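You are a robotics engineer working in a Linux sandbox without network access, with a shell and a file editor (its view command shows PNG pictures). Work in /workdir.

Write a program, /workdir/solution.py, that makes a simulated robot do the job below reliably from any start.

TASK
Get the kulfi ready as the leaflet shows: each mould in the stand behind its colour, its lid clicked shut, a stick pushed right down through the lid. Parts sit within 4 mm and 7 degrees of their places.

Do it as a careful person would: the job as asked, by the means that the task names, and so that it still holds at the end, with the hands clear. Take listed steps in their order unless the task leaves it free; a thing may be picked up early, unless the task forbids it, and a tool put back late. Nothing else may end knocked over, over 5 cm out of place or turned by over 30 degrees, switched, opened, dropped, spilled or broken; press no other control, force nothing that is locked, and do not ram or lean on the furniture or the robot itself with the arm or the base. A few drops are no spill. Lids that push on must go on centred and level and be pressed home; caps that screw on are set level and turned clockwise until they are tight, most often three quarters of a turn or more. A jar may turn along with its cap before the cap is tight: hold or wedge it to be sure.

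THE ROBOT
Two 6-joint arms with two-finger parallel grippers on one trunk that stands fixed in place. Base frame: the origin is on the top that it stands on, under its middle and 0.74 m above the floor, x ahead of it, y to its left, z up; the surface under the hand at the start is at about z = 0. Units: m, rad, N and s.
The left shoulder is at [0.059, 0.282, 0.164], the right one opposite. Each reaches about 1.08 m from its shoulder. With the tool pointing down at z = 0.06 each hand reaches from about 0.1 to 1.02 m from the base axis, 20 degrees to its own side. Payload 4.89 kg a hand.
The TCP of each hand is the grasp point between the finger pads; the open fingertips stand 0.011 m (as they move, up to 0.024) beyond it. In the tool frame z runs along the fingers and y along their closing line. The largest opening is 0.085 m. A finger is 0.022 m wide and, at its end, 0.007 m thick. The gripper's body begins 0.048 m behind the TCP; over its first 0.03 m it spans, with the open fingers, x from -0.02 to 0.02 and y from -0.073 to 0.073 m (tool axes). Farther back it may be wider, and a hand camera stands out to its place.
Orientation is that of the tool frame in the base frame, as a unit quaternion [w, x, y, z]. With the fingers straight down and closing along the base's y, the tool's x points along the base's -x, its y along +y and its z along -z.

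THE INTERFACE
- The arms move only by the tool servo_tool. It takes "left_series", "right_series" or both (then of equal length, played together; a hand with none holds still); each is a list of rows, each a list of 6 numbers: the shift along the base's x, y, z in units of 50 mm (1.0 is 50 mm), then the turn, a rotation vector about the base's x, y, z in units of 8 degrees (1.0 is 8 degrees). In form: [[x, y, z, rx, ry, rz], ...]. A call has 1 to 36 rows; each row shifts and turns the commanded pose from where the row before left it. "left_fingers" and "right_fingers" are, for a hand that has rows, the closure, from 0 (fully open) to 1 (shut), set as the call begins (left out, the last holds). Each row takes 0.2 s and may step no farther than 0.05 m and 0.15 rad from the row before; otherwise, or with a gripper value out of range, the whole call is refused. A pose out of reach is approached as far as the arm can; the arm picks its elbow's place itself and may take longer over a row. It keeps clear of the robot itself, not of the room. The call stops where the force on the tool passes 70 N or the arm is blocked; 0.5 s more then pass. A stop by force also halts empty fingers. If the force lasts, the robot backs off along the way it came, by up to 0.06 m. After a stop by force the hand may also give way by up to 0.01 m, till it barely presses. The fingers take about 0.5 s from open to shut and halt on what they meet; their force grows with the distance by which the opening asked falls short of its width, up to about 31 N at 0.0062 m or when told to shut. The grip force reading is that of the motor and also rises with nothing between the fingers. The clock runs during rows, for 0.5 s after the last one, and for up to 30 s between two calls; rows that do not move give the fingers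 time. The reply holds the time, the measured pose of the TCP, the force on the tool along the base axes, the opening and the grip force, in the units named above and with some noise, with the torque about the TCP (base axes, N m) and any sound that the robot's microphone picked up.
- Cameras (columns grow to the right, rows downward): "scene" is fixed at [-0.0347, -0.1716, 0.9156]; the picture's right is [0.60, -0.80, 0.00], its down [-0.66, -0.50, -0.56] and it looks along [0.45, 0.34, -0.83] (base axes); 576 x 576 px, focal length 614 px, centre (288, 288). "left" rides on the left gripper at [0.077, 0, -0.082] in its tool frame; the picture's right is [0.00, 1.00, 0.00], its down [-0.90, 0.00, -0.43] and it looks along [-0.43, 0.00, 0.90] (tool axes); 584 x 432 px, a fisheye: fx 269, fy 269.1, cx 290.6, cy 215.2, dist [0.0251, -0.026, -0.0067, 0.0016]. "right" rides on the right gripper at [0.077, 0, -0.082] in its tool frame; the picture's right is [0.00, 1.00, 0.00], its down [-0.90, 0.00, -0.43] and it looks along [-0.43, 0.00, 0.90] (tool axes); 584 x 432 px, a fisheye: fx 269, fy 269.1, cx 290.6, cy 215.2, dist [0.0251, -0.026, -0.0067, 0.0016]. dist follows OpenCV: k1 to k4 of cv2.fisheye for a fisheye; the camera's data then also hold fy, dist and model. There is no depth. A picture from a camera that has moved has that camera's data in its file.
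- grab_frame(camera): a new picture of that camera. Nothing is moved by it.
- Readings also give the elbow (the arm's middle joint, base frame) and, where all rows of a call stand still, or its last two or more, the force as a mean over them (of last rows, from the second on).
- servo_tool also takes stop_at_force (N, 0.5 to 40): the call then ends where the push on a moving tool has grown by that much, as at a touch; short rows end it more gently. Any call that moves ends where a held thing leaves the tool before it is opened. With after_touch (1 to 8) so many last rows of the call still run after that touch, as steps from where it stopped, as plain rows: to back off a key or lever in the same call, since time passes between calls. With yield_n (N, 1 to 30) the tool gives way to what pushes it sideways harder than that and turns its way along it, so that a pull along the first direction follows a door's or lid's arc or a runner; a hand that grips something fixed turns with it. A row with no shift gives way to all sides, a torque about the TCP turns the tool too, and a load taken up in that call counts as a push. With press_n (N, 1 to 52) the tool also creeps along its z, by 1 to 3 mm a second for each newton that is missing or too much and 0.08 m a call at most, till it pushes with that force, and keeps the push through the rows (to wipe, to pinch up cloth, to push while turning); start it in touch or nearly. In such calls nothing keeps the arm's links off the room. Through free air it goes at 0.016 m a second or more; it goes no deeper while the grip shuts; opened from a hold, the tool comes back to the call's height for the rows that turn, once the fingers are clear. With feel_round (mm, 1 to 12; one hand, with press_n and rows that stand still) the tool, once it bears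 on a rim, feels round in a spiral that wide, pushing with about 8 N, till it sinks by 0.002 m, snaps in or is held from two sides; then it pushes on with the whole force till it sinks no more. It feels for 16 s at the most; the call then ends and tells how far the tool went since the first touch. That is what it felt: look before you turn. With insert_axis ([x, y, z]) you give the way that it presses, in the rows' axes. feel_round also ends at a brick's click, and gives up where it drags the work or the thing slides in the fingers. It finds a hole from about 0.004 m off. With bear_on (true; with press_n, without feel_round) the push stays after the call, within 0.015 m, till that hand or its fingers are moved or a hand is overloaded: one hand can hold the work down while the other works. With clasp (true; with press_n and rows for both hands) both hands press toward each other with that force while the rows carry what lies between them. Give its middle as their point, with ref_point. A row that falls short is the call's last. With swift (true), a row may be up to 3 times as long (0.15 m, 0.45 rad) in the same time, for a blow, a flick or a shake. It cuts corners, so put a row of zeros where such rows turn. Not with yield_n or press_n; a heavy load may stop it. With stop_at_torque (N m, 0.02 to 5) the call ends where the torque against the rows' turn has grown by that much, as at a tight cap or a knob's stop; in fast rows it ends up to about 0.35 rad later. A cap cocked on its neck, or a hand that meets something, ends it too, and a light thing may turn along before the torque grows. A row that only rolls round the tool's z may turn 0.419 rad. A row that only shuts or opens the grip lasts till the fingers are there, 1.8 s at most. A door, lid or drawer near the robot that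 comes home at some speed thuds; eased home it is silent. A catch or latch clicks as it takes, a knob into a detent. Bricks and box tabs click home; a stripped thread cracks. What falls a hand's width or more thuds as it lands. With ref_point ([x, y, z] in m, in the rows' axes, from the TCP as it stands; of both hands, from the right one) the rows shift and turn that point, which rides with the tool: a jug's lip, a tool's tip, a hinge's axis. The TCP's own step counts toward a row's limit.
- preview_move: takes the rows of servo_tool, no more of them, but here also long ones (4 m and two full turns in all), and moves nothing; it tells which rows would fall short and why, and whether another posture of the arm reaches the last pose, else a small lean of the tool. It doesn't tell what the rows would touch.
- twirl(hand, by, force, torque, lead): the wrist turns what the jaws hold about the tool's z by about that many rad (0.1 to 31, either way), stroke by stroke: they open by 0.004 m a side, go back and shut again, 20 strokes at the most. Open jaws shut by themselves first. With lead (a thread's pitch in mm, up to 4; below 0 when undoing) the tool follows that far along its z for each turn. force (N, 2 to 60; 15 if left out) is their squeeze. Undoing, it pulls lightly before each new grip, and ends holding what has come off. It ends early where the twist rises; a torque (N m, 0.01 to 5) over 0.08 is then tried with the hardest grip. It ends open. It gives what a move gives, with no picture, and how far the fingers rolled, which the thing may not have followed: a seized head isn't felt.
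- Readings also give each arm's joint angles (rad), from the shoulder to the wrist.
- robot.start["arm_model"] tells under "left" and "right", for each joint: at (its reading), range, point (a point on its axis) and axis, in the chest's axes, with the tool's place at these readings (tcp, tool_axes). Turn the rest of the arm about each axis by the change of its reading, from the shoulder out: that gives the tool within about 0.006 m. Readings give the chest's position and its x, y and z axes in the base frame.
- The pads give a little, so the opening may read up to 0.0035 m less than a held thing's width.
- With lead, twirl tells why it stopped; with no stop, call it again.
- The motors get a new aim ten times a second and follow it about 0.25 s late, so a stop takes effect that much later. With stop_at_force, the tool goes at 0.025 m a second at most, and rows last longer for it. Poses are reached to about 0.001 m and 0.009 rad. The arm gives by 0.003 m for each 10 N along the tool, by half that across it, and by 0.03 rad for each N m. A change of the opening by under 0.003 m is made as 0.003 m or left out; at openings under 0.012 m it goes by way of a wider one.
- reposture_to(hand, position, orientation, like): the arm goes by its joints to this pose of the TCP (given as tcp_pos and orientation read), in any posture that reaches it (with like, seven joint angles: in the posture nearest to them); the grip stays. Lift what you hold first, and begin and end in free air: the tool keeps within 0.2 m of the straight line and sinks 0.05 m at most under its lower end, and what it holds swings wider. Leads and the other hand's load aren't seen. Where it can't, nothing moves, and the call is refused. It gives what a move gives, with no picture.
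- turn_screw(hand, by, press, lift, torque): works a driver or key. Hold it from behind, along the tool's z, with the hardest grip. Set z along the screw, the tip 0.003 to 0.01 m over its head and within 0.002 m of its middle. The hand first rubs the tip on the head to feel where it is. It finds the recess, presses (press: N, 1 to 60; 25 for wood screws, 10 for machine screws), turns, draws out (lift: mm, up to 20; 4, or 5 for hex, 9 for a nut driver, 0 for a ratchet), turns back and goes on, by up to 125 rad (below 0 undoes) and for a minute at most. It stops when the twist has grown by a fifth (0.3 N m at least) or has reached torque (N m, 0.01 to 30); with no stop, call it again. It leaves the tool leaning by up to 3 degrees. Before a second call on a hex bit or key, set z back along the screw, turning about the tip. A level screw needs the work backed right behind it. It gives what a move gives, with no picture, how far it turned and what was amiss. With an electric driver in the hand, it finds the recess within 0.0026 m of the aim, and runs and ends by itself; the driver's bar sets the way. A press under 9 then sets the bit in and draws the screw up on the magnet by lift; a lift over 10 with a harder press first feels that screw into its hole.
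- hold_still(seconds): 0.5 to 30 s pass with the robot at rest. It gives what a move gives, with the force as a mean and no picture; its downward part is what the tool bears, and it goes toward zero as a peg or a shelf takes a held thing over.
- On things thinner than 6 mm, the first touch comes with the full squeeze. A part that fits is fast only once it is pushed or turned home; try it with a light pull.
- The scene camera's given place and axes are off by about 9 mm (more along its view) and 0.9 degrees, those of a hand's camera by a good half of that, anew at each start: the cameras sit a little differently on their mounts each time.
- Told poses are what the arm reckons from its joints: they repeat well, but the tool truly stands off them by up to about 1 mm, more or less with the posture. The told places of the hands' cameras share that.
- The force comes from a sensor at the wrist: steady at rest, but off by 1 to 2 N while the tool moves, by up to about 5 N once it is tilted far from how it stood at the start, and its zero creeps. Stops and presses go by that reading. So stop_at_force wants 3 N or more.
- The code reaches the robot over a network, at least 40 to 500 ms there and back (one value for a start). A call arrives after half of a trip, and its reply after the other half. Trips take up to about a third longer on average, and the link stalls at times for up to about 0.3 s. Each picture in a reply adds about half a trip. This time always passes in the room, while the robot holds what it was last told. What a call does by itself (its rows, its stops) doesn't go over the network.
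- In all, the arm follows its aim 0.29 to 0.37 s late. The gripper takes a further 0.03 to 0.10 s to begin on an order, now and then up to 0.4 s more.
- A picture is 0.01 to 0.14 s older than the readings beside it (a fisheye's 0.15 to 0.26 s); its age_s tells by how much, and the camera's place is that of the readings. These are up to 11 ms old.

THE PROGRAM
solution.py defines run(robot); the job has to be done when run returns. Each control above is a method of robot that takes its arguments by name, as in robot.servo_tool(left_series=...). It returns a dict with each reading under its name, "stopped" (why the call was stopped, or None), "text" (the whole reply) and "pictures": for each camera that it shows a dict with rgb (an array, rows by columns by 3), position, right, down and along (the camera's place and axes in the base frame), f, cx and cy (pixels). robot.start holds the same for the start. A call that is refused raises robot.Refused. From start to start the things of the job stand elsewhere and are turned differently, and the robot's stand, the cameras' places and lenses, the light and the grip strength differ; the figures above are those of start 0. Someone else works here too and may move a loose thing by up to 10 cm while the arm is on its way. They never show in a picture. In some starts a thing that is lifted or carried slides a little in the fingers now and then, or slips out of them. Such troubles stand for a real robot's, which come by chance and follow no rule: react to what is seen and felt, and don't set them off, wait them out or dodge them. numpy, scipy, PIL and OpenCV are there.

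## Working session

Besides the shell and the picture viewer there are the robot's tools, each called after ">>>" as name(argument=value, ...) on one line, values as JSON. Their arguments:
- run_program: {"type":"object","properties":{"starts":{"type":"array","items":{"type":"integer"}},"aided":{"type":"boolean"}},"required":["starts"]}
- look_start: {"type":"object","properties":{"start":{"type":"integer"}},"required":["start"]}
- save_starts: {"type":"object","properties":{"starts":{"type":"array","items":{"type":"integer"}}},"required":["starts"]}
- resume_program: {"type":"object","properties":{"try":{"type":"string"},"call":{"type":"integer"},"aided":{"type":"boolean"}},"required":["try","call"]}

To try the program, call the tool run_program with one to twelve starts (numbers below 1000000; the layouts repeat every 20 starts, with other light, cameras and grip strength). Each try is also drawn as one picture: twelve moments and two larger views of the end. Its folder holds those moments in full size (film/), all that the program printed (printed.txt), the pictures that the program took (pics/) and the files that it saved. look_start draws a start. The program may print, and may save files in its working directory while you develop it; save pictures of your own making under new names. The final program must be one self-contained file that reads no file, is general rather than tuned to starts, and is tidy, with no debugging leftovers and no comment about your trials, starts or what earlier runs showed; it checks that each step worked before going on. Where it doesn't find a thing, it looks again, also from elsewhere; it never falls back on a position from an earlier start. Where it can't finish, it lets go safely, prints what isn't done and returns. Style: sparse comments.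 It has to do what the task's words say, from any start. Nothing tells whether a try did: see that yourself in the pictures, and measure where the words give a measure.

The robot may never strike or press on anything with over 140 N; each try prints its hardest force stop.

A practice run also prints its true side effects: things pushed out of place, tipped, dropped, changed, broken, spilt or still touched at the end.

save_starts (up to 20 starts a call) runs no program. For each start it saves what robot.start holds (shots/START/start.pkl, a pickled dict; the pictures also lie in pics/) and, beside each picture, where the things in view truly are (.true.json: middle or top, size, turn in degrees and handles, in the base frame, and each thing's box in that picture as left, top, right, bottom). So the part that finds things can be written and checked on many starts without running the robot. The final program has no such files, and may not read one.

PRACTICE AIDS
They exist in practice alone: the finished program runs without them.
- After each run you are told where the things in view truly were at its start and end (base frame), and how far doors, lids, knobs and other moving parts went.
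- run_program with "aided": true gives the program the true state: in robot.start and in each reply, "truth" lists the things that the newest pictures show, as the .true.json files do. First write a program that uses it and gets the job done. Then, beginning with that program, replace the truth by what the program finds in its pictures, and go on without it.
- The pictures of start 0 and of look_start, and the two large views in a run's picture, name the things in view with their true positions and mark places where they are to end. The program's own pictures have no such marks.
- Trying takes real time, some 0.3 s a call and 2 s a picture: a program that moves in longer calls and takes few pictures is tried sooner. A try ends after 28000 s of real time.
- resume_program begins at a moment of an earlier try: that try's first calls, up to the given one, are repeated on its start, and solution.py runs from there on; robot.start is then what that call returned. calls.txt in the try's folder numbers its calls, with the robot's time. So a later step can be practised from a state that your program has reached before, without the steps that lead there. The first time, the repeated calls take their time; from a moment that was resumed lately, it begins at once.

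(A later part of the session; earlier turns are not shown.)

```bash
cd /workdir && sed -n 300,570p src/20_vision.py
```

```text
            if total[i, j] > best.score:
                best = Stand([*points[i, j, :2], yaw], order, float(total[i, j]))
    return best


def stand_edges(empty):
    """Points and outward normals, on the plate, of the labels' borders and of the empty holes."""
    points, normals = [], []
    for x in COLUMNS:
        for sign in (1, -1):
            for share in np.linspace(-0.92, 0.92, 12):
                points.append([x + share * LABEL_HALF[0], LABEL_ROW + sign * LABEL_HALF[1]])
                normals.append([0, sign])
            for share in np.linspace(-0.8, 0.8, 6):
                points.append([x + sign * LABEL_HALF[0], LABEL_ROW + share * LABEL_HALF[1]])
                normals.append([sign, 0])
    for centre in empty:
        for normal in heading(np.linspace(0, 2 * np.pi, 24, endpoint=False))[:, :2]:
            points.append(centre + HOLE_RADIUS * normal)
            normals.append(normal)
    return np.array(points), np.array(normals)


def fit_stand(view, stand, filled=(), spread=0.004):
    """Refits the stand; its score tells how clearly its labels and empty holes show where they should."""
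    empty = [(x, y) for (kind, x), (row, y) in product(zip(stand.colours, COLUMNS), enumerate(ROWS))
             if (kind, row) not in filled]
    points, normals = stand_edges(empty)
    labels = len(COLUMNS) * 36

    def score(poses, reach):
        uv = view.project(on_plate(poses, points))
        along = view.project(on_plate(poses, points + 0.001 * normals[:, ::-1] * [-1, 1])) - uv
        across = unit(along)[..., ::-1] * [1, -1]
        free = view.pixels(view.free, uv)
        return weighted(view.step(uv, across, reach), free) * ramp(free.mean(1), 0.1, 0.25)

    scale = np.array([spread, spread, spread * 8])
    pose = maximise(lambda p: score(p, 3.0), stand.pose, scale, 5)
    pose = maximise(lambda p: score(p, 1.0), pose, scale / 5, 6)
    inside = view.project(on_plate(pose[None], (points - 0.002 * normals)[:labels]))[0].reshape(3, -1, 2)
    free = view.pixels(view.free, inside)
    painted = np.array([view.pixels(view.tint(kind), uv) for kind, uv in zip(stand.colours, inside)])
    paint = weighted(painted.ravel(), free.ravel()) if free.sum() > 12 else 0.6
    return Stand(pose, stand.colours, float(score(pose[None], 1.5)[0] * ramp(paint, 0.2, 0.6)))


# ---------------------------------------------------------------- lids, moulds and sticks

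def ring_mean(image, inner, outer):
    radius = np.hypot(*np.mgrid[-int(outer):int(outer) + 1, -int(outer):int(outer) + 1])
    kernel = ((radius >= inner) & (radius <= outer)).astype(np.float32)
    return cv2.filter2D(image, -1, kernel / kernel.sum())


def peaks(score, size, least):
    i, j = np.nonzero((score == ndimage.maximum_filter(score, size)) & (score > least))
    order = np.argsort(-score[i, j])
    return i[order], j[order]


def dark_spots(view, area, z, ring):
    """Points at that height where the view shows a dark spot in an even white ring (in mm)."""
    points = grid(*area, 0.001, z)
    uv = view.project(points)
    white = view.pixels(view.rgb, uv).min(-1)
    disc = ring_mean(white, 7, ring)
    rough = np.sqrt(np.maximum(ring_mean(white * white, 7, ring) - disc * disc, 0))
    score = (disc - ring_mean(white, 0, 2) - rough) / (disc + 0.1)
    score *= ring_mean(view.pixels(view.tint("lid") * view.free, uv), 7, ring) > 0.6
    return points[peaks(score, 25, 0.1)][:14]


def find_level_lids(view):
    lids = [fit([view], Part("lid", top), level(0.001)) for top in dark_spots(view, WORK_AREA, LID_Z, 19)]
    return strongest([lid for lid in lids if lid.score > 0.6], 0.035, 12)


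def lid_hole(view, top):
    """The middle of the dark hole of a level lid, at the height of its top; None where it doesn't show."""
    centre = top - UP * LID_HOLE_DEPTH
    for _ in range(4):
        points = grid(centre - 0.009, centre + 0.009, 0.00025, centre[2])
        uv = view.project(points)
        grey = view.pixels(view.rgb, uv).mean(-1)
        radius = np.linalg.norm(points - centre, axis=-1)
        white, dark = np.percentile(grey[radius > 0.0065], 30), grey[radius < 0.005].min()
        if dark > 0.7 * white or view.pixels(view.free, uv).min() < 0.5:
            return None
        weights = np.maximum(0.55 * white + 0.45 * dark - grey, 0) * (radius < 0.006)
        centre = np.tensordot(weights, points, 2) / weights.sum()
    return centre + UP * LID_HOLE_DEPTH if apart(centre, top) < 0.005 else None


def calibrate(views):
    """The error of the camera's mount, by the lids' holes seen out of several poses, and how many agree in each."""
    found = [find_level_lids(view) for view in views]
    tops, sightings = np.array([lid.top for lid in max(found, key=len)]).reshape(-1, 3), []
    for view, lids in zip(views, found):
        for lid in lids:
            gaps = np.linalg.norm(tops - lid.top, axis=1)
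            hole = lid_hole(view, lid.top)
            if gaps.min() < 0.03 and hole is not None:
                sightings.append((view, gaps.argmin(), view.project(hole - UP * LID_HOLE_DEPTH)))

    def residuals(x):
        for view in views:
            view.aim(x[:6])
        holes = np.c_[x[6:].reshape(-1, 2), tops[:, 2] - LID_HOLE_DEPTH]
        misses = [view.project(holes[k]) - uv for view, k, uv in sightings]
        return np.concatenate([*misses, x[:3] * 10, x[3:6] * 5, x[6:] - tops[:, :2].ravel()])

    x = np.r_[np.zeros(6), tops[:, :2].ravel()]
    for loss, scale in (("soft_l1", 1.0), ("cauchy", 0.4)):
        x = least_squares(residuals, x, loss=loss, f_scale=scale, x_scale=0.001).x
    good = np.linalg.norm(residuals(x)[:2 * len(sightings)].reshape(-1, 2), axis=1) < 0.8
    support = [sum(ok for ok, s in zip(good, sightings) if s[0] is view) for view in views]
    return x[:6], support


def rim_middle(view, top):
    """The exact middle of a mould's rim, seen from straight above, by where its colour ends."""
    outward = heading(np.linspace(0, 2 * np.pi, 72, endpoint=False))
    steps = np.linspace(-0.002, 0.002, 41)
    for _ in range(2):
        uv = view.project(top + outward[:, None] * (MOULD.top_radius + steps[:, None]))
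        falls = -np.gradient(np.ptp(view.pixels(view.rgb, uv), axis=-1), axis=1)
        edges = weighted(steps, np.maximum(falls - 0.5 * falls.max(1, keepdims=True), 0))
        shown = view.pixels(view.free, uv).min(1)
        shift = least_squares(lambda x: shown * (outward[:, :2] @ x[:2] + x[2] - 1000 * edges), np.zeros(3),
                              loss="cauchy", f_scale=0.25).x
        top = top + at_height(shift, 0.0) / 1000
    return top


def directions(tilts, step):
    return np.array([tipped(tilt, bearing) for tilt in tilts for bearing in
                     np.linspace(0, 2 * np.pi, 1 + int(360 / step * np.sin(np.radians(tilt))), endpoint=False)])


def best_of(views, kind, tops, axes):
    """The best few of many rough poses."""
    if not len(tops):
        return []
    scores = np.concatenate([rate(views, kind, tops[k:k + 4000], axes[k:k + 4000], 3.5, 16)
                             for k in range(0, len(tops), 4000)])
    order = [k for k in np.argsort(-scores)[:3000] if scores[k] > 0.6 * SURE[kind]]
    return strongest([Part(kind, tops[k], axes[k], scores[k]) for k in order], 0.025, 24, 0.03)


def rough_moulds(views, kind, area):
    middles = np.concatenate([grid(*area, 0.006, z).reshape(-1, 3) for z in (0.023, 0.044, 0.064, 0.104)])
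    tints = [view.sample(cv2.blur(np.maximum(view.tint(kind), 1 - view.free), (11, 11)), middles) for view in views]
    shown = sum(view.sample(view.free * view.tint(kind), middles) for view in views)
    middles = middles[(np.min(tints, 0) > 0.6) & (shown > 0.6 * min(len(views), 2))][:1200]
    axes = directions((0, 50, 85, 180), 15)
    tops = middles[:, None] + axes * MOULD.length / 2
    return best_of(views, kind, tops.reshape(-1, 3), np.tile(axes, (len(middles), 1)))


def rough_lids(views, area):
    holes = np.array([view.meet(spot - view.eye, z) for view in views for spot in dark_spots(view, area, 0.02, 10)
                      for z in np.arange(0.002, 0.1, 0.005)]).reshape(-1, 1, 3)
    axes = directions((0, 20, 40, 60, 80), 25)
    axes = np.r_[axes, -axes]
    return best_of(views, "lid", (holes + axes * LID_HOLE_DEPTH).reshape(-1, 3), np.tile(axes, (len(holes), 1)))


def lids_on_edge(views, stand):
    """Lids that stand or lean on the plate, where the moulds may hide their holes."""
    spots = on_plate(stand.pose[None], grid(-PLATE_HALF, PLATE_HALF, 0.005, 0.0).reshape(-1, 3))[0]
    axes = directions((80,), 15)
    tops = spots[:, None] + UP * LID.top_radius + axes * LID.length / 2
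    return best_of(views, "lid", tops.reshape(-1, 3), np.tile(axes, (len(spots), 1)))[:4]


def stick_lines(view, area):
    """Lines, on the board's level, along which the view shows something like a stick."""
    points = grid(*area, 0.0015, BOARD_Z)
    bearings = np.radians(np.arange(0, 180, 4))
    scores = []
    for x, y, _ in heading(bearings):
        line, free = streak(view, points, np.array([x, y, 0.0]))
        kernel = np.zeros((49, 49), np.float32)
        cv2.line(kernel, *(tuple(int(round(16 * (24 + s * 24 * c))) for c in (y, x)) for s in (1, -1)), 1.0, shift=4)
        scores.append(cv2.filter2D((line * free).astype(np.float32), -1, kernel / kernel.sum()))
    scores = np.array(scores)
    i, j = (index[:25] for index in peaks(scores.max(0), 15, 0.22))
    return points[i, j], heading(bearings[scores[:, i, j].argmax(0)])


def rough_sticks(views, area):
    """Sticks where the planes meet in which two views see a line."""
    tops, axes = [], []
    for (a, (points, lines)), (b, others) in combinations([(view, stick_lines(view, area)) for view in views], 2):
        normals = unit(np.cross(others[0] - b.eye, others[1]))
        for point, line in zip(points, lines):
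            crossings = unit(np.cross(normals, np.cross(point - a.eye, line)))
            depths = normals @ (b.eye - a.eye) / (normals @ (point - a.eye) + 1e-9)
            for axis, middle in zip(crossings * np.copysign(1, crossings[:, 2:]), a.eye + np.outer(depths, point - a.eye)):
                if -0.01 < middle[2] < 0.16:
                    tops += [middle + axis * shift for shift in np.arange(0.025, 0.09, 0.01)]
                    axes += [axis] * (len(tops) - len(axes))
    return best_of(views, "stick", np.array(tops), np.array(axes))


def find_standing_sticks(views, area):
    points = grid(*area, 0.002, BOARD_Z + STICK.length)
    score = rate(views, "stick", points.reshape(-1, 3), UP).reshape(points.shape[:2])
    sticks = [fit(views, Part("stick", top), level(0.001)) for top in points[peaks(score, 11, 0.2)][:10]]
    return strongest([stick for stick in sticks if stick.score > SURE["stick"]], 0.02, 10)


def find_standing_moulds(view):
    points = grid(*WORK_AREA, 0.003, BOARD_Z + MOULD.length)
    moulds = []
    for kind in COLOURS:
        tops = points[ring_mean(view.sample(view.tint(kind) * view.free, points), 0, 6) > 0.45]
        rough = best_of([view], kind, tops, np.tile(UP, (len(tops), 1)))
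        moulds += strongest([fit([view], part, level(0.002)) for part in rough[:6]], 0.03, len(ROWS))
    return [mould for mould in moulds if mould.score > SURE[mould.kind]]


def settled(views, part):
    """The part exactly level on the table, a board or the plate, where the pictures allow that."""
    if part.kind == "stick" or 10 < part.tilt < 170:
        return part
    floor = min((0.0, BOARD_Z, PLATE_Z), key=lambda z: abs(z + part.shape.length / 2 - part.middle[2]))
    flat = fit(views, resting(part.kind, at_height(part.middle, floor), UP * np.sign(part.axis[2])), level(0.001))
    return flat if flat.score > part.score - 0.04 else part


def find_parts(views, area, kind, expected, possible):
    """The loose parts of one kind in any pose; expected ones are tried as well."""
    if kind in COLOURS:
        rough = rough_moulds(views, kind, area)[:12]
        rough += [part.flipped() for part in rough[:6]]
    elif kind == "lid":
        rough = rough_lids(views, area)
    else:
        rough, expected = rough_sticks(views, area), expected + find_standing_sticks(views, area)
    level_ones = [fit(views, part, level(0.002)) for part in expected if part.is_level]
    others = [fit_freely(views, part, 0.003) for part in rough + [part for part in expected if not part.is_level]]
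    found = []
    for part in sorted(level_ones + others, key=lambda p: -p.score - 0.08 * p.is_level):
        if (min(part.score, seen_in(views, part)) > part.sure
                and possible(part) and all(other.distance(part.middle) > 0 for other in found)):
            found.append(part if part.is_level else settled(views, part))
            views = [view.without([part]) for view in views]
    return found


def stick_end(view, stick):
    """The direction from the camera to the foot of a stick in the hand; None if unseen."""
    step = 0.00025
    drops = np.arange(0.055, 0.16, step)[:, None]
    side = unit(np.cross(stick.top - view.eye, stick.axis))
    slants = np.linspace(-0.03, 0.03, 13)[:, None, None]
    lines = stick.top - drops * stick.axis + side * slants * (drops - 0.012)
    yellow = view.rgb[..., 0] - view.rgb[..., 2]
    flanks = np.minimum(*(view.sample(yellow, lines + sign * 0.006 * side) for sign in (1, -1)))
    ridges = view.sample(yellow, lines) - np.maximum(flanks, 0)
    ridge = ridges[ridges[:, :160].mean(1).argmax()]
    bright = np.median(ridge[:120])
    if bright < 0.04:
        return None
    end = np.cumsum(ridge - 0.5 * bright).argmax()
    start = max(end - 60, 0)
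    end = start + np.cumsum(ridge[start:end + 40] - 0.5 * np.median(ridge[start:end + 1])).argmax()
    return unit(stick.top - drops[end] * stick.axis - view.eye)
```

```bash
cd /workdir && cat src/30_arm.py src/40_room.py
```

```text
# ---------------------------------------------------------------- the arm

def between(start, goals, step, angle):
    """Poses from the start through the goals, no farther apart than the step and the angle."""
    poses, last = [], start.coordinates()
    for goal in goals:
        change = goal.coordinates() - last
        turning = np.linalg.norm(change[3:6]) + abs(change[6])
        count = int(np.ceil(max(np.linalg.norm(change[:3]) / step, turning / angle, 1)))
        poses += [Pose.of(last + change * (k + 1) / count) for k in range(count)]
        last = last + change
    return poses


class Arm:
    """One arm: pose is where it was last told to be, measured is where it says that it is."""

    def __init__(self, robot, side):
        self.robot, self.side = robot, side
        self.read(robot.start)
        self.pose, self.gap = self.measured, OPEN
        self.snapped = False

    def read(self, reply):
        w, x, y, z = reply[f"{self.side}_orientation"]
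        self.measured = Pose(np.array(reply[f"{self.side}_tcp_pos"], float), Rotation.from_quat([x, y, z, w]).as_matrix())
        self.width = reply[f"{self.side}_grip_width"]
        self.force = np.array(reply[f"{self.side}_contact_force"], float)

    def rows(self, poses):
        rows = []
        for a, b in zip([self.pose, *poses], poses):
            turned = Rotation.from_matrix(b.rotation @ a.rotation.T).as_rotvec(degrees=True)
            rows.append(np.r_[(b.position - a.position) / 0.05, turned / 8].tolist())
        return rows

    def can_follow(self, goals, lead=()):
        """Whether the arm can run through the goals; it may fall short on the way that leads there."""
        skipped = len(between(self.pose, lead, 0.09, 0.4))
        rows = self.rows(between(self.pose, [*lead, *goals], 0.09, 0.4))
        try:
            reply = self.robot.preview_move(**{f"{self.side}_series": rows})
        except self.robot.Refused:
            return False
        short = reply.get(f"{self.side} hand would fall short")
        return short is None or max(map(int, re.findall(r"\d+", str(short).split("(")[0])), default=len(rows)) < skipped

    def play(self, poses, **options):
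        """Runs through the poses; returns why the arm stopped early, or None."""
        for first in range(0, len(poses), 36):
            batch = poses[first:first + 36]
            try:
                reply = self.robot.servo_tool(**{f"{self.side}_series": self.rows(batch),
                                                 f"{self.side}_fingers": 1 - self.gap / OPEN}, **options)
            except self.robot.Refused as why:
                raise Setback(str(why)) from why
            self.read(reply)
            self.snapped |= "snap" in str(reply.get("heard"))
            self.pose = self.measured if reply["stopped"] else batch[-1]
            if reply["stopped"]:
                return reply["stopped"]
        return None

    def move(self, goals, step=0.04):
        """Moves through free air, with a short rest at each goal."""
        poses, start = [], self.pose
        for goal in goals:
            poses += between(start, [goal], step, 0.13) + [goal]
            start = goal
        stopped = self.play(poses + [start])
        if stopped:
            raise Setback(stopped)
        miss = self.measured.position - self.pose.position
        slant = Rotation.from_matrix(self.measured.rotation @ self.pose.rotation.T).magnitude()
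        self.pose = self.pose.moved(miss / 3) if np.linalg.norm(miss) < 0.0015 and slant < 0.012 else self.measured
        if np.linalg.norm(miss) > 0.008:
            raise Setback("the arm fell short")

    def feel(self, goal, force, step=0.005):
        """Moves slowly to the goal; returns whether it met that force on the way."""
        start = self.pose
        stopped = self.play(between(start, [goal], step, 0.03) + [goal], stop_at_force=force)
        if stopped and "as much as was asked" not in stopped:
            raise Setback(stopped)
        if stopped:
            line = unit(goal.position - start.position)
            self.pose = goal.moved(line * (line @ (self.measured.position - goal.position)))
        return bool(stopped)

    def push(self, force):
        """Leans on what the tool touches with about that force, by the arm's own give; returns how low it got."""
        goal = self.pose.at_height(self.measured.position[2] - force / STIFFNESS)
        self.play(between(self.pose, [goal], 0.003, 0.1) + [goal])
        lowest = self.measured.position[2]
        self.play([goal.at_height(lowest)])
        return lowest

    def feel_round(self, radius, force):
        """Presses down and searches sideways until the held thing sinks in."""
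        self.play([self.pose] * 3, press_n=force, feel_round=radius * 1000, insert_axis=[0, 0, -1])
        self.pose = self.measured

    def fingers(self, gap):
        self.gap = gap
        self.play([self.pose] * 2)


# ---------------------------------------------------------------- what stands where, and ways past it

Grasp = namedtuple("Grasp", "part rotation depth width gap shift", defaults=[np.zeros(3)])
SHIFTS = np.array(list(product(0.003 * np.arange(-3, 4), (0, 0.0035, -0.0035), (0, -0.005))))
PALM = np.array([[-0.02, 0, -0.05], [0, 0, -0.05], [0.02, 0, -0.05], [0.03, 0, -0.07], [0.06, 0, -0.06]])


def hand_balls(gap):
    """Middles, in the tool frame, and radii of balls that cover the hand, its camera and the wrist."""
    points = np.array([p for low, high in finger_blocks(gap) for p in
                       product(*(np.linspace(a, b, int((b - a) / 0.014) + 2) for a, b in zip(low, high)))])
    balls = np.array([[*CAMERA, 0.024], [0.045, 0, -0.1, 0.025], [0, 0, -0.11, 0.044], [0, 0, -0.155, 0.046],
                      [0, 0, -0.2, 0.055], [0, 0, -WRIST_LENGTH, 0.075]])
    return np.r_[points, points * [1, -1, 1], balls[:, :3]], np.r_[np.zeros(2 * len(points)), balls[:, 3]]


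def off_the_floor(pose, part, width, gap):
    """The pose, raised so far that the fingertips stay off the floor on which the part rests."""
    across, closing, along = pose.rotation[2]
    lowest = pose.position[2] + along * fingertip(width) - 0.011 * abs(across) - gap / 2 * abs(closing)
    return pose.moved(UP * max(part.floor + GRIPS[part.kind].margin - lowest, 0))


def grasp_pose(grasp, part):
    """The hand's pose for a grasp, on the part as it was last seen."""
    rotation = turn(swing(grasp.part.axis, part.axis)) @ grasp.rotation
    position = part.top - part.axis * grasp.depth - rotation[:, 2] * (fingertip(grasp.width) - GRIPS[part.kind].from_tip)
    pose = off_the_floor(Pose(position, rotation), part, grasp.width, grasp.gap)
    return off_the_floor(pose.moved(rotation @ grasp.shift), part, grasp.width, grasp.gap) if grasp.shift.any() else pose


def hand_axes(closing, along, lean):
    along = turn(closing * np.radians(lean)) @ along
    return np.array([np.cross(closing, along), closing, along]).T


def hover_over(pose, height, share):
    """A pose above the given one, set off so that the camera comes nearer to looking straight down on it."""
    return pose.moved(UP * height - share * at_height(pose.rotation @ CAMERA, 0.0))


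def slant(rotation):
    return float(np.degrees(np.arccos(np.clip(-rotation[2, 2], -1, 1))))


def slant_cost(degrees):
    return 0.02 * degrees + 0.08 * max(degrees - 50, 0)


def awkwardness(pose):
    return slant_cost(slant(pose.rotation)) + 0.3 * abs(pose.coordinates()[6])


def onward_cost(kind, lean):
    """The cost of turning a part to rest; near the floor the hand can't lean far to its camera's side."""
    rests = ([(0, 0, 35), (LID_TIPS_UPRIGHT, 0.9, MOST_SLANT), (90, 5, 45)] if kind == "lid" else
             [(0, 0, MOST_SLANT), (90, 3, 35)])
    return min((cost + slant_cost(abs(left)) for tilt, cost, most in rests for left in (lean - tilt, lean + tilt)
                if -most <= left <= MOST_SLANT), default=7)


def grasps_across(part, relay, bearing):
    """Grasps with the cost of what follows: a part that can't be set upright is put down on the way (relay)."""
    kind, length = part.kind, SHAPES[part.kind].length
    level_line = unit(np.cross(UP if abs(part.axis[2]) < 0.95 else heading(bearing), part.axis))
    depths = [GRIPS[kind].depth] + [0.3 * length, 0.5 * length] * (relay and kind != "lid" and part.tilt > 45)
    for spin, lean in product(range(0, 360, 15), range(-180, 1 if kind == "stick" else 180, 15)):
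        rotation = hand_axes(turn(part.axis * np.radians(spin)) @ level_line, -part.axis, lean)
        onward = onward_cost(kind, lean)
        if slant(rotation) > MOST_SLANT or (onward >= 3 and not relay):
            continue
        for depth, play in product(depths, (0.02, 0.011)):
            width = 2 * np.interp(depth, [0.01, length], SHAPES[kind][:2])
            if abs(rotation[2, 1]) * (width + play) < 0.45 * width + 0.001:
                cost = onward + 0.6 * (play < 0.02) + 2 * (kind == "lid" and lean != 0) + 3 * (depth != depths[0])
                yield cost, Grasp(part, rotation, depth, width, width + play)


def grasp_options(part, relay, bearing):
    """Grasps with their costs; on an upright part, some are in line with the bearing."""
    options = list(grasps_across(part, relay, bearing))
    if part.kind == "stick" and part.tilt > 45:
        options += grasps_across(part.flipped(), relay, bearing)
    if relay and part.kind in COLOURS and abs(part.axis[2]) < 0.4:
        down = unit(part.axis * part.axis[2] - UP)
        options += [(7, Grasp(part, hand_axes(sign * part.axis, down, lean), MOULD.length / 2, MOULD.length, OPEN))
                    for sign, lean in product((1, -1), range(-45, 46, 15))]
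    for cost, grasp in options:
        pose = grasp_pose(grasp, grasp.part)
        if part.distance(pose.position + PALM @ pose.rotation.T).min() > 0.002:
            yield cost + awkwardness(pose), grasp


def cheapest(options, clearance, possible, most=300):
    """Of (cost, option) pairs, the possible one with the least cost, counting a want of clearance as cost."""
    waiting = []
    for cost, option in [*sorted(options, key=lambda pair: pair[0]), (np.inf, None)]:
        waiting.sort(key=lambda pair: -pair[0])
        while waiting and waiting[-1][0] <= cost:
            best, most = waiting.pop()[1], most - 1
            if most < 0 or possible(best):
                return best if most >= 0 else None
        if option is not None and (room := clearance(option)) > 0.001:
            waiting.append((cost + 200 * max(0.008 - room, 0), option))
    return None


class Room:
    def __init__(self):
        self.stand = self.holder = self.board = self.leaflet = None
        self.loose, self.spots, self.misses, self.homes, self.leaflet_back = [], [], [], {}, 0.0
        self.stage = dict.fromkeys(SLOTS, EMPTY)

    def furnish(self, moulds, lids, sticks):
        """Places the lids' board, the sticks' holder and the leaflet by the parts, and notes free spots for later."""
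        self.loose = moulds + lids + sticks
        self.homes = {part.kind: np.mean([other.top for other in self.of_kind(part.kind)], 0) for part in self.loose}
        middle = at_height(np.mean([lid.top for lid in lids], 0), 0.0)
        self.leaflet = (middle[0] + 0.168, self.stand.pose[1])
        if len(sticks) > 3:
            a, b = max(combinations([stick.top for stick in sticks], 2), key=lambda pair: apart(*pair))
            yaw = np.arctan2(a[0] - b[0], b[1] - a[1])
            back = heading(yaw) * np.sign(heading(yaw) @ (a - middle))
            self.holder = Box(*((a + b) / 2 + 0.003 * back)[:2], yaw, (0.014, 0.108), HOLDER_Z)
            self.board = Box(*((a + b) / 2 - 0.086 * back)[:2], yaw, (0.12, 0.12), BOARD_Z)
        for group in (moulds, lids):
            spots = {tuple(np.round((a.top + b.top)[:2] / 2, 2)) for a, b in product(group, group)}
            self.spots += [at_height(spot, BOARD_Z) for spot in sorted(spots)]

    def finished(self, slot):
        """The parts of one place of the stand as they are to end, from below."""
        stick_z = SUNK_STICK_Z if self.stage[slot] != STICK_IN else SHUT_LID_Z + STICK.length
        return [Part(slot[0], self.stand.place(slot, SEATED_RIM_Z), shape=ABOVE_PLATE),
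                Part("lid", self.stand.place(slot, SHUT_LID_Z)), Part("stick", self.stand.place(slot, stick_z))]

    def in_stand(self, besides=None):
        return [part for slot in SLOTS if slot != besides and self.stand
                for part in self.finished(slot)[:(0, 1, 2, 2, 3, 3)[self.stage[slot]]]]

    def wanted(self, slot):
        return (slot[0], "lid", "lid", "stick", "stick", None)[self.stage[slot]]

    def of_kind(self, kind):
        return [part for part in self.loose if part.kind == kind]

    def is_covered(self, part):
        return any(other.distance(part.top) < 0 and other.middle[2] > part.middle[2] for other in self.loose)

    def missing(self, kind):
        return len(ROWS if kind in COLOURS else SLOTS) - sum(part.kind == kind for part in self.in_stand())

    def missed_near(self, position, rotation=None):
        """How many grasps have failed about there; with a rotation, only like ones count."""
        return sum(np.linalg.norm(miss.position - position) < 0.04 if rotation is None else
                   np.linalg.norm(miss.position - position) < 0.015 and abs(miss.rotation[:, 1] @ rotation[:, 1]) > 0.8
                   for miss in self.misses)

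    def drop_surplus(self, held):
        """Forgets the least likely parts where more have been seen than there can be."""
        ranked = sorted(self.loose, key=lambda part: 0.08 * (self.missed_near(part.top) - part.is_level) - part.score)
        self.loose = [part for kind in SHAPES for part in [part for part in ranked if part.kind == kind]
                      [:max(self.missing(kind) - (held is not None and held.kind == kind), 0)]]

    def adopt(self, part):
        """Whether a part is one that is in its place of the stand already; the place's stage then follows."""
        slot = min(SLOTS, key=lambda slot: part.distance(self.stand.place(slot, SEATED_RIM_Z)))
        if part.tilt > 10 or part.distance(self.stand.place(slot, SEATED_RIM_Z)) > 0.005:
            return False
        if part.kind == "stick" and self.stage[slot] >= LID_SHUT:
            self.stage[slot] = max(self.stage[slot], STICK_IN)
            return True
        if apart(part.top, self.stand.place(slot, 0)) > 0.004 or part.kind not in (slot[0], "lid"):
            return False
        self.stage[slot] = max(self.stage[slot], LID_ON if part.kind == "lid" else MOULD_IN)
        return True

    def can_rest(self, part):
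        """Whether a part could be there, without floating and without being sunk into something."""
        if self.background_distance(part.middle[None], LEAFLET_DOUBT)[0] < 0:
            return False
        if part.is_level:
            return part.kind != "stick" or self.holder is None or self.holder.distance(part.foot) < 0.005
        if self.holder and abs(part.axis @ heading(self.holder.pose[2] + np.pi / 2)) > 0.98 and part.kind == "stick":
            if self.holder.distance(part.middle) < 0.015 and part.floor > HOLDER_Z - 0.01:
                return False
        on_stand = self.stand.distance(at_height(part.middle, PLATE_Z)) < 0.025
        nested = part.kind in COLOURS and part.tilt < 20
        sunk = self.stand.distance(part.middle) < -0.006 and part.tilt > 45
        return -0.006 < part.floor < (0.1 if on_stand or nested else 0.04) and not sunk

    def make_way_for(self, part):
        """The leaflet is taken to stand as near as it might; a part that lies there shows it to be farther back."""
        x, _, z = part.surface().T
        near = self.background_distance(part.surface(), 0.0).min() < 0.01
        self.leaflet_back = np.clip((x - LEAFLET_SLOPE * z).max() + 0.012 - self.leaflet[0], 0, LEAFLET_DOUBT) * near

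    def background_distance(self, points, back):
        """The distance from the wall and from the leaflet, which leans back from its foot."""
        x, y, z = points.T
        if self.leaflet is None:
            return np.minimum(WALL_X - x, y - WALL_Y)
        foot, middle = self.leaflet[0] + back, self.leaflet[1]
        leaflet = np.max([0.87 * (foot + LEAFLET_SLOPE * z - x), z - LEAFLET_TOP, np.abs(y - middle) - LEAFLET_HALF], 0)
        return np.min([leaflet, WALL_X - x, y - WALL_Y], 0)

    def shoulder_room(self, poses):
        """The least distance of the parts from the housing at the foot of the upper arm, which swings low."""
        points = np.concatenate([ARM_BASE + SHOULDER @ turn(UP * pose.arm_plane()).T for pose in poses])
        return min([0.03] + [part.distance(points).min() for part in (*self.loose, *self.in_stand())])

    def clearance(self, poses, gap, held=None, ignore=None, slot=None):
        """The least distance of the hand, and of what it holds, from everything known."""
        points, radii = hand_balls(gap)
        if held:
            points = np.r_[points, held.surface()]
            radii = np.pad(radii, (0, len(points) - len(radii)))
        points = np.concatenate([pose.position + points @ pose.rotation.T for pose in poses])
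        radii = np.tile(radii, len(poses))
        floor = points[:, 2] - radii + np.where(radii > 0, -BOARD_Z, 0.008)
        least = min((self.background_distance(points, self.leaflet_back) - radii).min(), floor.min(), 0.03)
        low = points[:, 2] - radii < 0.2
        if low.any():
            points, radii = points[low], radii[low]
            for thing in (self.stand, self.holder, *self.in_stand(slot), *self.loose):
                if thing and thing is not ignore:
                    least = min(least, (thing.distance(points) - radii).min())
            if self.board and (depth := (self.board.distance(points) - radii).min()) < -0.002:
                least = min(least, depth)
        return least

    def room_at(self, pose, gap, **besides):
        return min(self.clearance([pose], gap, **besides), self.shoulder_room([pose]))
```

```bash
cd /workdir && sed -n 1,330p src/50_job.py
```

```text
# ---------------------------------------------------------------- moving and looking

OVERVIEWS = np.array([(0.29, 0.13, 0.36), (0.33, 0.33, 0.36), (0.33, -0.08, 0.36)])
CALIBRATION_TOUR = [(0.02, 0, 0.27, 0), (0, -0.02, 0.16, -90), (0, 0.02, 0.16, 80), (0, 0, 0.11, 0),
                    (0.1, 0.05, 0.2, 25), (0.1, -0.05, 0.2, -25)]
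SEARCH_CENTRES = np.array([(0.32, y, 0) for y in (-0.28, -0.05, 0.2, 0.45, 0.7)]
                          + [(0.14, 0.05, 0), (0.14, 0.72, 0), (0.52, 0.55, 0), (0.52, -0.22, 0)])
PARKING = [pointing_down((0.42, -0.27, 0.6)), Pose(np.array([0.46, -0.28, 0.85]), turn([0, -1.05, 0]) @ DOWN)]
WAY_OUT = 0.04 * AHEAD + 0.05 * UP
SAG = 0.015


def ways(start, goal):
    """Ways up, across and down, the plain and low ones first; the last kind slants away from the robot's body."""
    lifts = (0, 0.015, 0.03, 0.05, 0.075, 0.1, 0.14, 0.2, -0.04, -0.08, -0.12, -0.16, -0.2)
    for slanted, lift, bulge in product((False, True), lifts, (None, 0, 0.06)):
        height = max(start.position[2], goal.position[2]) + lift - slanted * WAY_OUT[2]
        ends = [pose.at_height(max(pose.position[2], height)) for pose in (start, goal)]
        inner = [end.moved(WAY_OUT) for end in ends] if slanted else ends
        middle = Pose.of((inner[0].coordinates() + inner[1].coordinates()) / 2)
        outward = (inner[0].radius + inner[1].radius) / 2 - middle.radius + (bulge or 0)
        middle = middle.moved(outward * unit(at_height(middle.position - ARM_BASE, 0.0)))
        yield [ends[0], inner[0], *[middle] * (bulge is not None), inner[1], ends[1]], slanted


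class Scout:
    """Gets the hand about and keeps the picture of the room up to date."""

    def __init__(self, robot):
        self.robot, self.room = robot, Room()
        self.arm, self.idle_arm = Arm(robot, "left"), Arm(robot, "right")
        self.mount, self.gain = np.zeros(6), np.ones(3)
        self.held = None

    def look(self):
        picture = self.robot.grab_frame(camera="left")["pictures"]["left"]
        return View(picture, self.mount, self.gain, self.arm.measured, self.arm.width)

    def reachable(self, *goals):
        high = goals[0].at_height(max(goals[0].position[2], 0.26))
        return self.arm.can_follow(goals[1:], [self.arm.pose.moved(WAY_OUT), high.moved(WAY_OUT), goals[0]])

    def plan_way(self, goal, margin=0.012):
        start, room, refusals = self.arm.pose, self.room, 0
        gap = max(self.arm.gap, self.arm.width)
        if room.clearance([goal], gap, self.held) < 0:
            return None
        tight = min(room.shoulder_room([start, goal]), 0.006) - 0.003
        for way, slanted in ways(start, goal):
            across = between(way[0], [way[0], *way], 0.015, 0.15)
            if min(pose.radius for pose in across) < min(start.radius, goal.radius, 0.28) - 0.01:
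                continue
            sagged = [pose.moved(-UP * SAG) for pose in across] if self.held and margin > 0.01 else []
            clearance = room.clearance(across + sagged, gap, self.held)
            if clearance > min(margin, 0.004 if slanted else 1) and room.shoulder_room(across) > tight:
                way = [pose for last, pose in pairwise([start, *way, goal])
                       if np.abs(pose.coordinates() - last.coordinates()).max() > 1e-4] or [goal]
                if self.arm.can_follow(way):
                    return way
                refusals += 1
                if refusals == 3 and not self.reachable(goal):
                    break
        return None

    def travel(self, goal, **options):
        way = self.plan_way(goal, **options)
        if way is None:
            raise Setback("no clear way")
        self.arm.move(way)

    def look_from(self, pose):
        self.travel(pose)
        return self.look()

    def look_down_at(self, pose, height, share=0.45):
        """A picture from over a pose, higher up and less set off where the hand needs the room."""
        hovers = [hover_over(pose, height + lift, part * share) for lift in (0, 0.025, 0.05, 0.1) for part in (1, 0.5)]
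        clear = (hover for hover in hovers if self.room.room_at(hover, self.arm.gap) > 0.005)
        return self.look_from(next(clear, pose.moved(UP * height)))

    def look_near(self, place, yaw):
        """A picture from as near a place as the arm can get, with the held part left out; None if there's no way."""
        height = place[2]
        for share, z in ((0, height), (0, height + 0.05), (0.2, height + 0.03), (0.35, 0.25), (0.6, 0.3), (1, 0.36)):
            pose = pointing_down(at_height(place + share * (OVERVIEWS[0] - place), z), yaw)
            if self.room.room_at(pose, self.arm.gap, held=self.held) > 0.013 and (way := self.plan_way(pose)):
                self.arm.move(way)
                return self.look().without([self.held.carried(self.arm.measured)] if self.held else [])
        return None

    def look_round(self, stations):
        views = [view for place, yaw in stations if (view := self.look_near(place, yaw))]
        if len(views) < len(stations) - 1:
            raise Setback("no way to look round")
        return views

    def prepare(self):
        """Takes the idle arm up out of the way and finds the stand and the parts."""
        if self.idle_arm.pose.position[2] < PARKING[0].position[2]:
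            self.idle_arm.move([self.idle_arm.pose.at_height(0.42), *PARKING])
        self.arm.move([self.arm.pose.at_height(0.38), pointing_down(at_height(OVERVIEWS[0], 0.38))])
        for place in OVERVIEWS:
            overview = self.look_from(pointing_down(place))
            self.gain = white_balance(overview.picture["rgb"])
            overview.develop(self.gain)
            if views := self.calibrate(find_level_lids(overview)):
                break
        else:
            raise Setback("the lids can't be seen")
        overview.aim(self.mount)
        for place in (*OVERVIEWS[::-1], None):
            stand, moulds = fit_stand(overview, find_stand(overview)), find_standing_moulds(overview)
            if stand.score > 0.45:
                break
            if place is None:
                raise Setback("the stand can't be seen")
            overview = self.look_from(pointing_down(place))
        lids = max(map(find_level_lids, views), key=len)
        sticks = find_standing_sticks([views[0], *views[-2:]], square(np.mean([lid.top for lid in lids], 0), 0.2))
        self.room.stand = stand
        self.room.furnish(moulds, lids, strongest(sticks, 0.02, len(SLOTS)))

    def calibrate(self, lids):
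        """Looks at the lids from all round to learn how the camera sits; returns the views if they agree."""
        if 0 < len(lids) < 4:
            x, y, _ = lids[0].top
            lids = find_level_lids(self.look_from(pointing_down((min(x + 0.04, OVERVIEWS[0, 0]), y, 0.2))))
        if len(lids) < 4:
            return None
        centre = at_height(np.median([lid.top for lid in lids], 0), 0.0)
        views = self.look_round([(centre + station[:3], station[3]) for station in CALIBRATION_TOUR])
        self.mount, support = calibrate(views)
        return views if sum(count >= 2 for count in support) >= len(CALIBRATION_TOUR) - 1 else None

    def survey(self, centre, radius=0.2, height=0.2, kinds=SHAPES):
        """Finds anew what stands and lies round a place."""
        room = self.room
        yaws = sorted((-90, 0, 90), key=lambda yaw: -yaw * self.arm.pose.coordinates()[6])
        views = self.look_round([(at_height(centre, height), yaw) for yaw in yaws])
        over_stand = radius > 0.1 and apart(centre, room.stand.middle) < 0.14
        if over_stand:
            self.find_stand_again(views)
        for kind in kinds:
            count = room.missing(kind) - (self.held is not None and self.held.kind == kind)
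            if count <= 0:
                continue
            old = [part for part in room.of_kind(kind) if np.abs(part.middle - centre)[:2].max() < radius]
            expected = old + [Part(kind, room.stand.place(slot, SEATED_RIM_Z), shape=ABOVE_PLATE)
                              for slot in SLOTS if kind in COLOURS and room.stage[slot] == EMPTY]
            masked = [view.without([part for part in room.in_stand() if part.kind in (kind, "lid")]) for view in views]
            if kind == "lid" and apart(centre, room.stand.middle) < radius:
                expected += lids_on_edge(masked, room.stand)
            found = find_parts(masked, square(centre, radius), kind, expected, room.can_rest)
            kept = [part for part in room.loose if (part not in old or not in_sight(masked, part))
                    and all(new.distance(part.middle) > (0.015 if part.kind == kind else 0) for new in found)]
            room.loose = [part for part in found if not room.adopt(part)] + kept
        room.drop_surplus(self.held)
        if over_stand:
            self.check_slots(views)
        return views

    def find_stand_again(self, views):
        room = self.room
        filled = [slot for slot in SLOTS if room.stage[slot] > EMPTY]
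        fits = [fit_stand(view.without(room.in_stand()), room.stand, filled) for view in views]
        if max(stand.score for stand in fits) < 0.45:
            fits += [fit_stand(view, find_stand(view, room.stand.colours), filled) for view in views]
        best = max(fits, key=lambda stand: stand.score)
        if best.score > 0.4:
            room.stand = best

    def check_slots(self, views):
        """Sets a place of the stand back where the part that went in last is plainly missing."""
        room = self.room
        for slot in SLOTS:
            while room.stage[slot] in (MOULD_IN, LID_SHUT, DONE):
                index = (MOULD_IN, LID_SHUT, DONE).index(room.stage[slot])
                part = room.finished(slot)[index]
                hidden = not in_sight(views, part) or any(other.distance(part.top) < 0.03 for other in room.loose)
                if hidden or fit(views, part, level(0.001)).score > 0.5 * part.sure:
                    break
                room.stage[slot] = (EMPTY, MOULD_IN, LID_SHUT)[index]

    def search(self, kind):
        """Looks all over the table till a part of that kind turns up that hasn't been tried in vain."""
        room, missing = self.room, self.room.missing(kind)
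        for centre in sorted(SEARCH_CENTRES, key=lambda centre: apart(centre, room.homes.get(kind, room.stand.middle))):
            self.survey(centre)
            if room.missing(kind) < missing or any(not room.missed_near(part.top) for part in room.of_kind(kind)):
                return


# ---------------------------------------------------------------- picking up and putting down

class Picker(Scout):
    def __init__(self, robot):
        super().__init__(robot)
        self.well_held = False

    def plan_grasp(self, part, relay=True, most=300):
        def room_for(grasp):
            return self.room.room_at(grasp_pose(grasp, grasp.part), grasp.gap, ignore=part)

        def possible(grasp):
            pose = grasp_pose(grasp, grasp.part)
            way_down = [pose.moved(UP * z) for z in (0.01, 0.02, 0.03, 0.04)]
            way_up = [pose, pose.moved(UP * 0.06), pose.moved(UP * 0.06 + WAY_OUT)]
            return (self.room.clearance(way_down, grasp.gap, ignore=part) > 0
                    and self.reachable(hover_over(pose, 0.05, 0.45), pose.moved(UP * 0.05), *way_up))

        options = [(cost + 1.5 * self.room.missed_near(*grasp_pose(grasp, grasp.part)), grasp)
                   for cost, grasp in grasp_options(part, relay, self.room.stand.pose[2])]
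        off_centre = ((cost + 150 * np.abs(shift).sum(), grasp._replace(shift=shift))
                      for cost, grasp in options if most > 10 and room_for(grasp) > -0.009 for shift in SHIFTS)
        return cheapest(options, room_for, possible, most) or cheapest(off_centre, room_for, possible, most)

    def fetch(self, kind):
        """Picks up the handiest part of that kind."""
        parts = sorted(self.room.of_kind(kind), key=lambda part: (
            self.room.missed_near(part.top), part.tilt > 1, apart(part.top, self.room.stand.middle)))
        for part in parts:
            self.room.make_way_for(part)
            if not self.room.is_covered(part) and (grasp := self.plan_grasp(part)):
                break
        else:
            self.survey(parts[0].middle)
            raise Setback(f"no {kind} can be gripped")
        views = []
        if not part.is_level or part.tilt > 90:
            views, old = self.survey(part.middle, 0.09, part.floor + 0.11, [kind]), part
            near = [part for part in self.room.of_kind(kind) if apart(part.middle, old.middle) < 0.03]
            part = min(near, key=lambda part: apart(part.middle, old.middle), default=None)
            grasp = part and self.plan_grasp(part)
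            if not grasp:
                self.room.misses.append(Pose(old.top, DOWN))
                raise Setback(f"the {kind} doesn't lie as it seemed to")
        self.room.loose[self.room.loose.index(part)] = grasp.part
        self.pick(grasp, views)

    def refit(self, views, part, spread, fresh):
        """The part as the pictures show it; one of the last so many has to show it clearly."""
        seen = fit(views, part, level(spread)) if part.is_level else fit_freely(views, part, 0.001)
        self.room.loose.remove(part)
        if max(seen_in([view], seen) for view in views[-fresh:]) < 0.8 * part.sure:
            raise Setback(f"the {part.kind} isn't where it was")
        self.room.loose.append(seen)
        return seen

    def pick(self, grasp, views):
        arm, part, kind = self.arm, grasp.part, grasp.part.kind
        pose = grasp_pose(grasp, part)
        clear = max(part.surface()[:, 2].max() + 0.04 - pose.position[2], 0.03)
        hovers = [(pose, clear)]
        if kind == "stick" and part.is_level:
            hovers = [(pose.twisted(angle), clear - 0.008, 0.0) for angle in (np.copysign(1.0, -pose.coordinates()[6]), 0)]
        arm.gap = grasp.gap
        self.room.misses.append(pose)
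        views = views + [self.look_down_at(*hover) for hover in hovers]
        part = self.refit(views, part, 0.003, len(hovers))
        pose = grasp_pose(grasp, part)
        self.travel(pose.moved(UP * (clear - 0.008)), margin=0.003)
        touched = self.lower_fingers(pose, part)
        part = self.refit([*views, self.look()], part, 0.001, 2 * len(hovers) - (part.tilt < 1))
        pose = grasp_pose(grasp, part)
        if not touched and np.linalg.norm(pose.position - arm.measured.position) > 0.0012:
            self.lower_fingers(pose, part)
        arm.fingers(0.0)
        if abs(arm.width - grasp.width) > 0.002 + 0.08 * grasp.width:
            raise Setback(f"the fingers didn't shut on the {kind}")
        self.room.loose.remove(part)
        self.room.misses.pop()
        held = part.relative(arm.measured)
        axis = held.axis if abs(held.axis[1]) > 0.7 else unit(held.axis * [1, 0, 1])
        self.held = Part(kind, (held.top - held.axis * grasp.depth) * [1, 0, 1] + axis * grasp.depth, axis)
        self.well_held = grasp.depth == GRIPS[kind].depth and (kind != "lid" or part.tilt < 0.1)
        self.lift_off()

    def lift_off(self):
        """Lifts the held part; a lid goes a little aside first where it would catch under a rim."""
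        arm, kind = self.arm, self.held.kind
        steps = [np.zeros(3), *0.005 * heading(np.arange(8 * (kind == "lid")) * np.pi / 4)]
        step = max(steps, key=lambda step: min(0.002, self.room.clearance(
            [arm.pose.moved(step + UP * z) for z in (0.01, 0.025, 0.04)], arm.width, self.held)))
        heights = (0.002,) * bool(step.any()) + (0.04 if kind == "stick" else 0.02,)
        arm.move([arm.pose.moved(step + UP * z) for z in heights], 0.012)

    def lower_fingers(self, pose, part):
        """Brings the open fingers round a part; returns whether they came down on what it lies on."""
        thin = part.kind == "stick" and abs(part.axis[2]) < 0.3
        if not self.arm.feel(pose.moved(-UP * 0.005 * thin), 5):
            return False
        if self.arm.measured.position[2] - pose.position[2] > 0.003 + 0.3 * part.shape.top_radius:
            raise Setback("something is in the fingers' way")
        self.arm.move([self.arm.pose.at_height(self.arm.measured.position[2] + 0.0007)])
        return True

    def check_grip(self):
        if self.arm.width < min(self.held.shape.foot_radius, 0.01) - 0.0005:
            raise Setback(f"the {self.held.kind} has slipped out")

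    def release(self, height):
        self.arm.fingers(min(self.arm.width + 0.014, OPEN))
        self.held = None
        self.arm.move([self.arm.pose.moved(UP * height)], 0.02)

    def rests(self):
        """The held part at rest on a board, as upright as can be, each with a cost and the hand's pose."""
        room, held, axis = self.room, self.held, DOWN @ self.held.axis
        for tilt, side in product(REST_TILTS[held.kind], (0, np.pi)):
            rotation = turn(swing(axis, tipped(tilt, np.arctan2(axis[1], axis[0]) + side))) @ DOWN
            if slant(rotation) > MOST_SLANT + 5 or (side and tilt % 180 == 0):
                continue
            for spot, yaw in product(room.spots, np.radians(range(0, 360, 30))):
                turned = turn(UP * yaw) @ rotation
                part = resting(held.kind, spot, turned @ held.axis)
                pose = off_the_floor(Pose(part.top - turned @ held.top, turned), part, self.arm.width, OPEN)
                if tilt == LID_TIPS_UPRIGHT:
                    pose = pose.moved(UP * max(BOARD_Z + 0.032 - (pose.position + turned @ CAMERA)[2], 0))
                free = min([0.08] + [thing.distance(part.middle) for thing in (room.holder, *room.loose) if thing])
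                rank = REST_TILTS[held.kind].index(tilt)
                yield 10 * rank + awkwardness(pose) + 3 * apart(spot, self.arm.pose.position) - 30 * free, (part, pose)

    def put_down(self):
        """Sets the held part down, if possible where it can be gripped better."""
        def room_for(rest):
            return self.room.room_at(rest[1], min(self.arm.width + 0.014, OPEN), held=self.held)

        def in_reach(rest):
```

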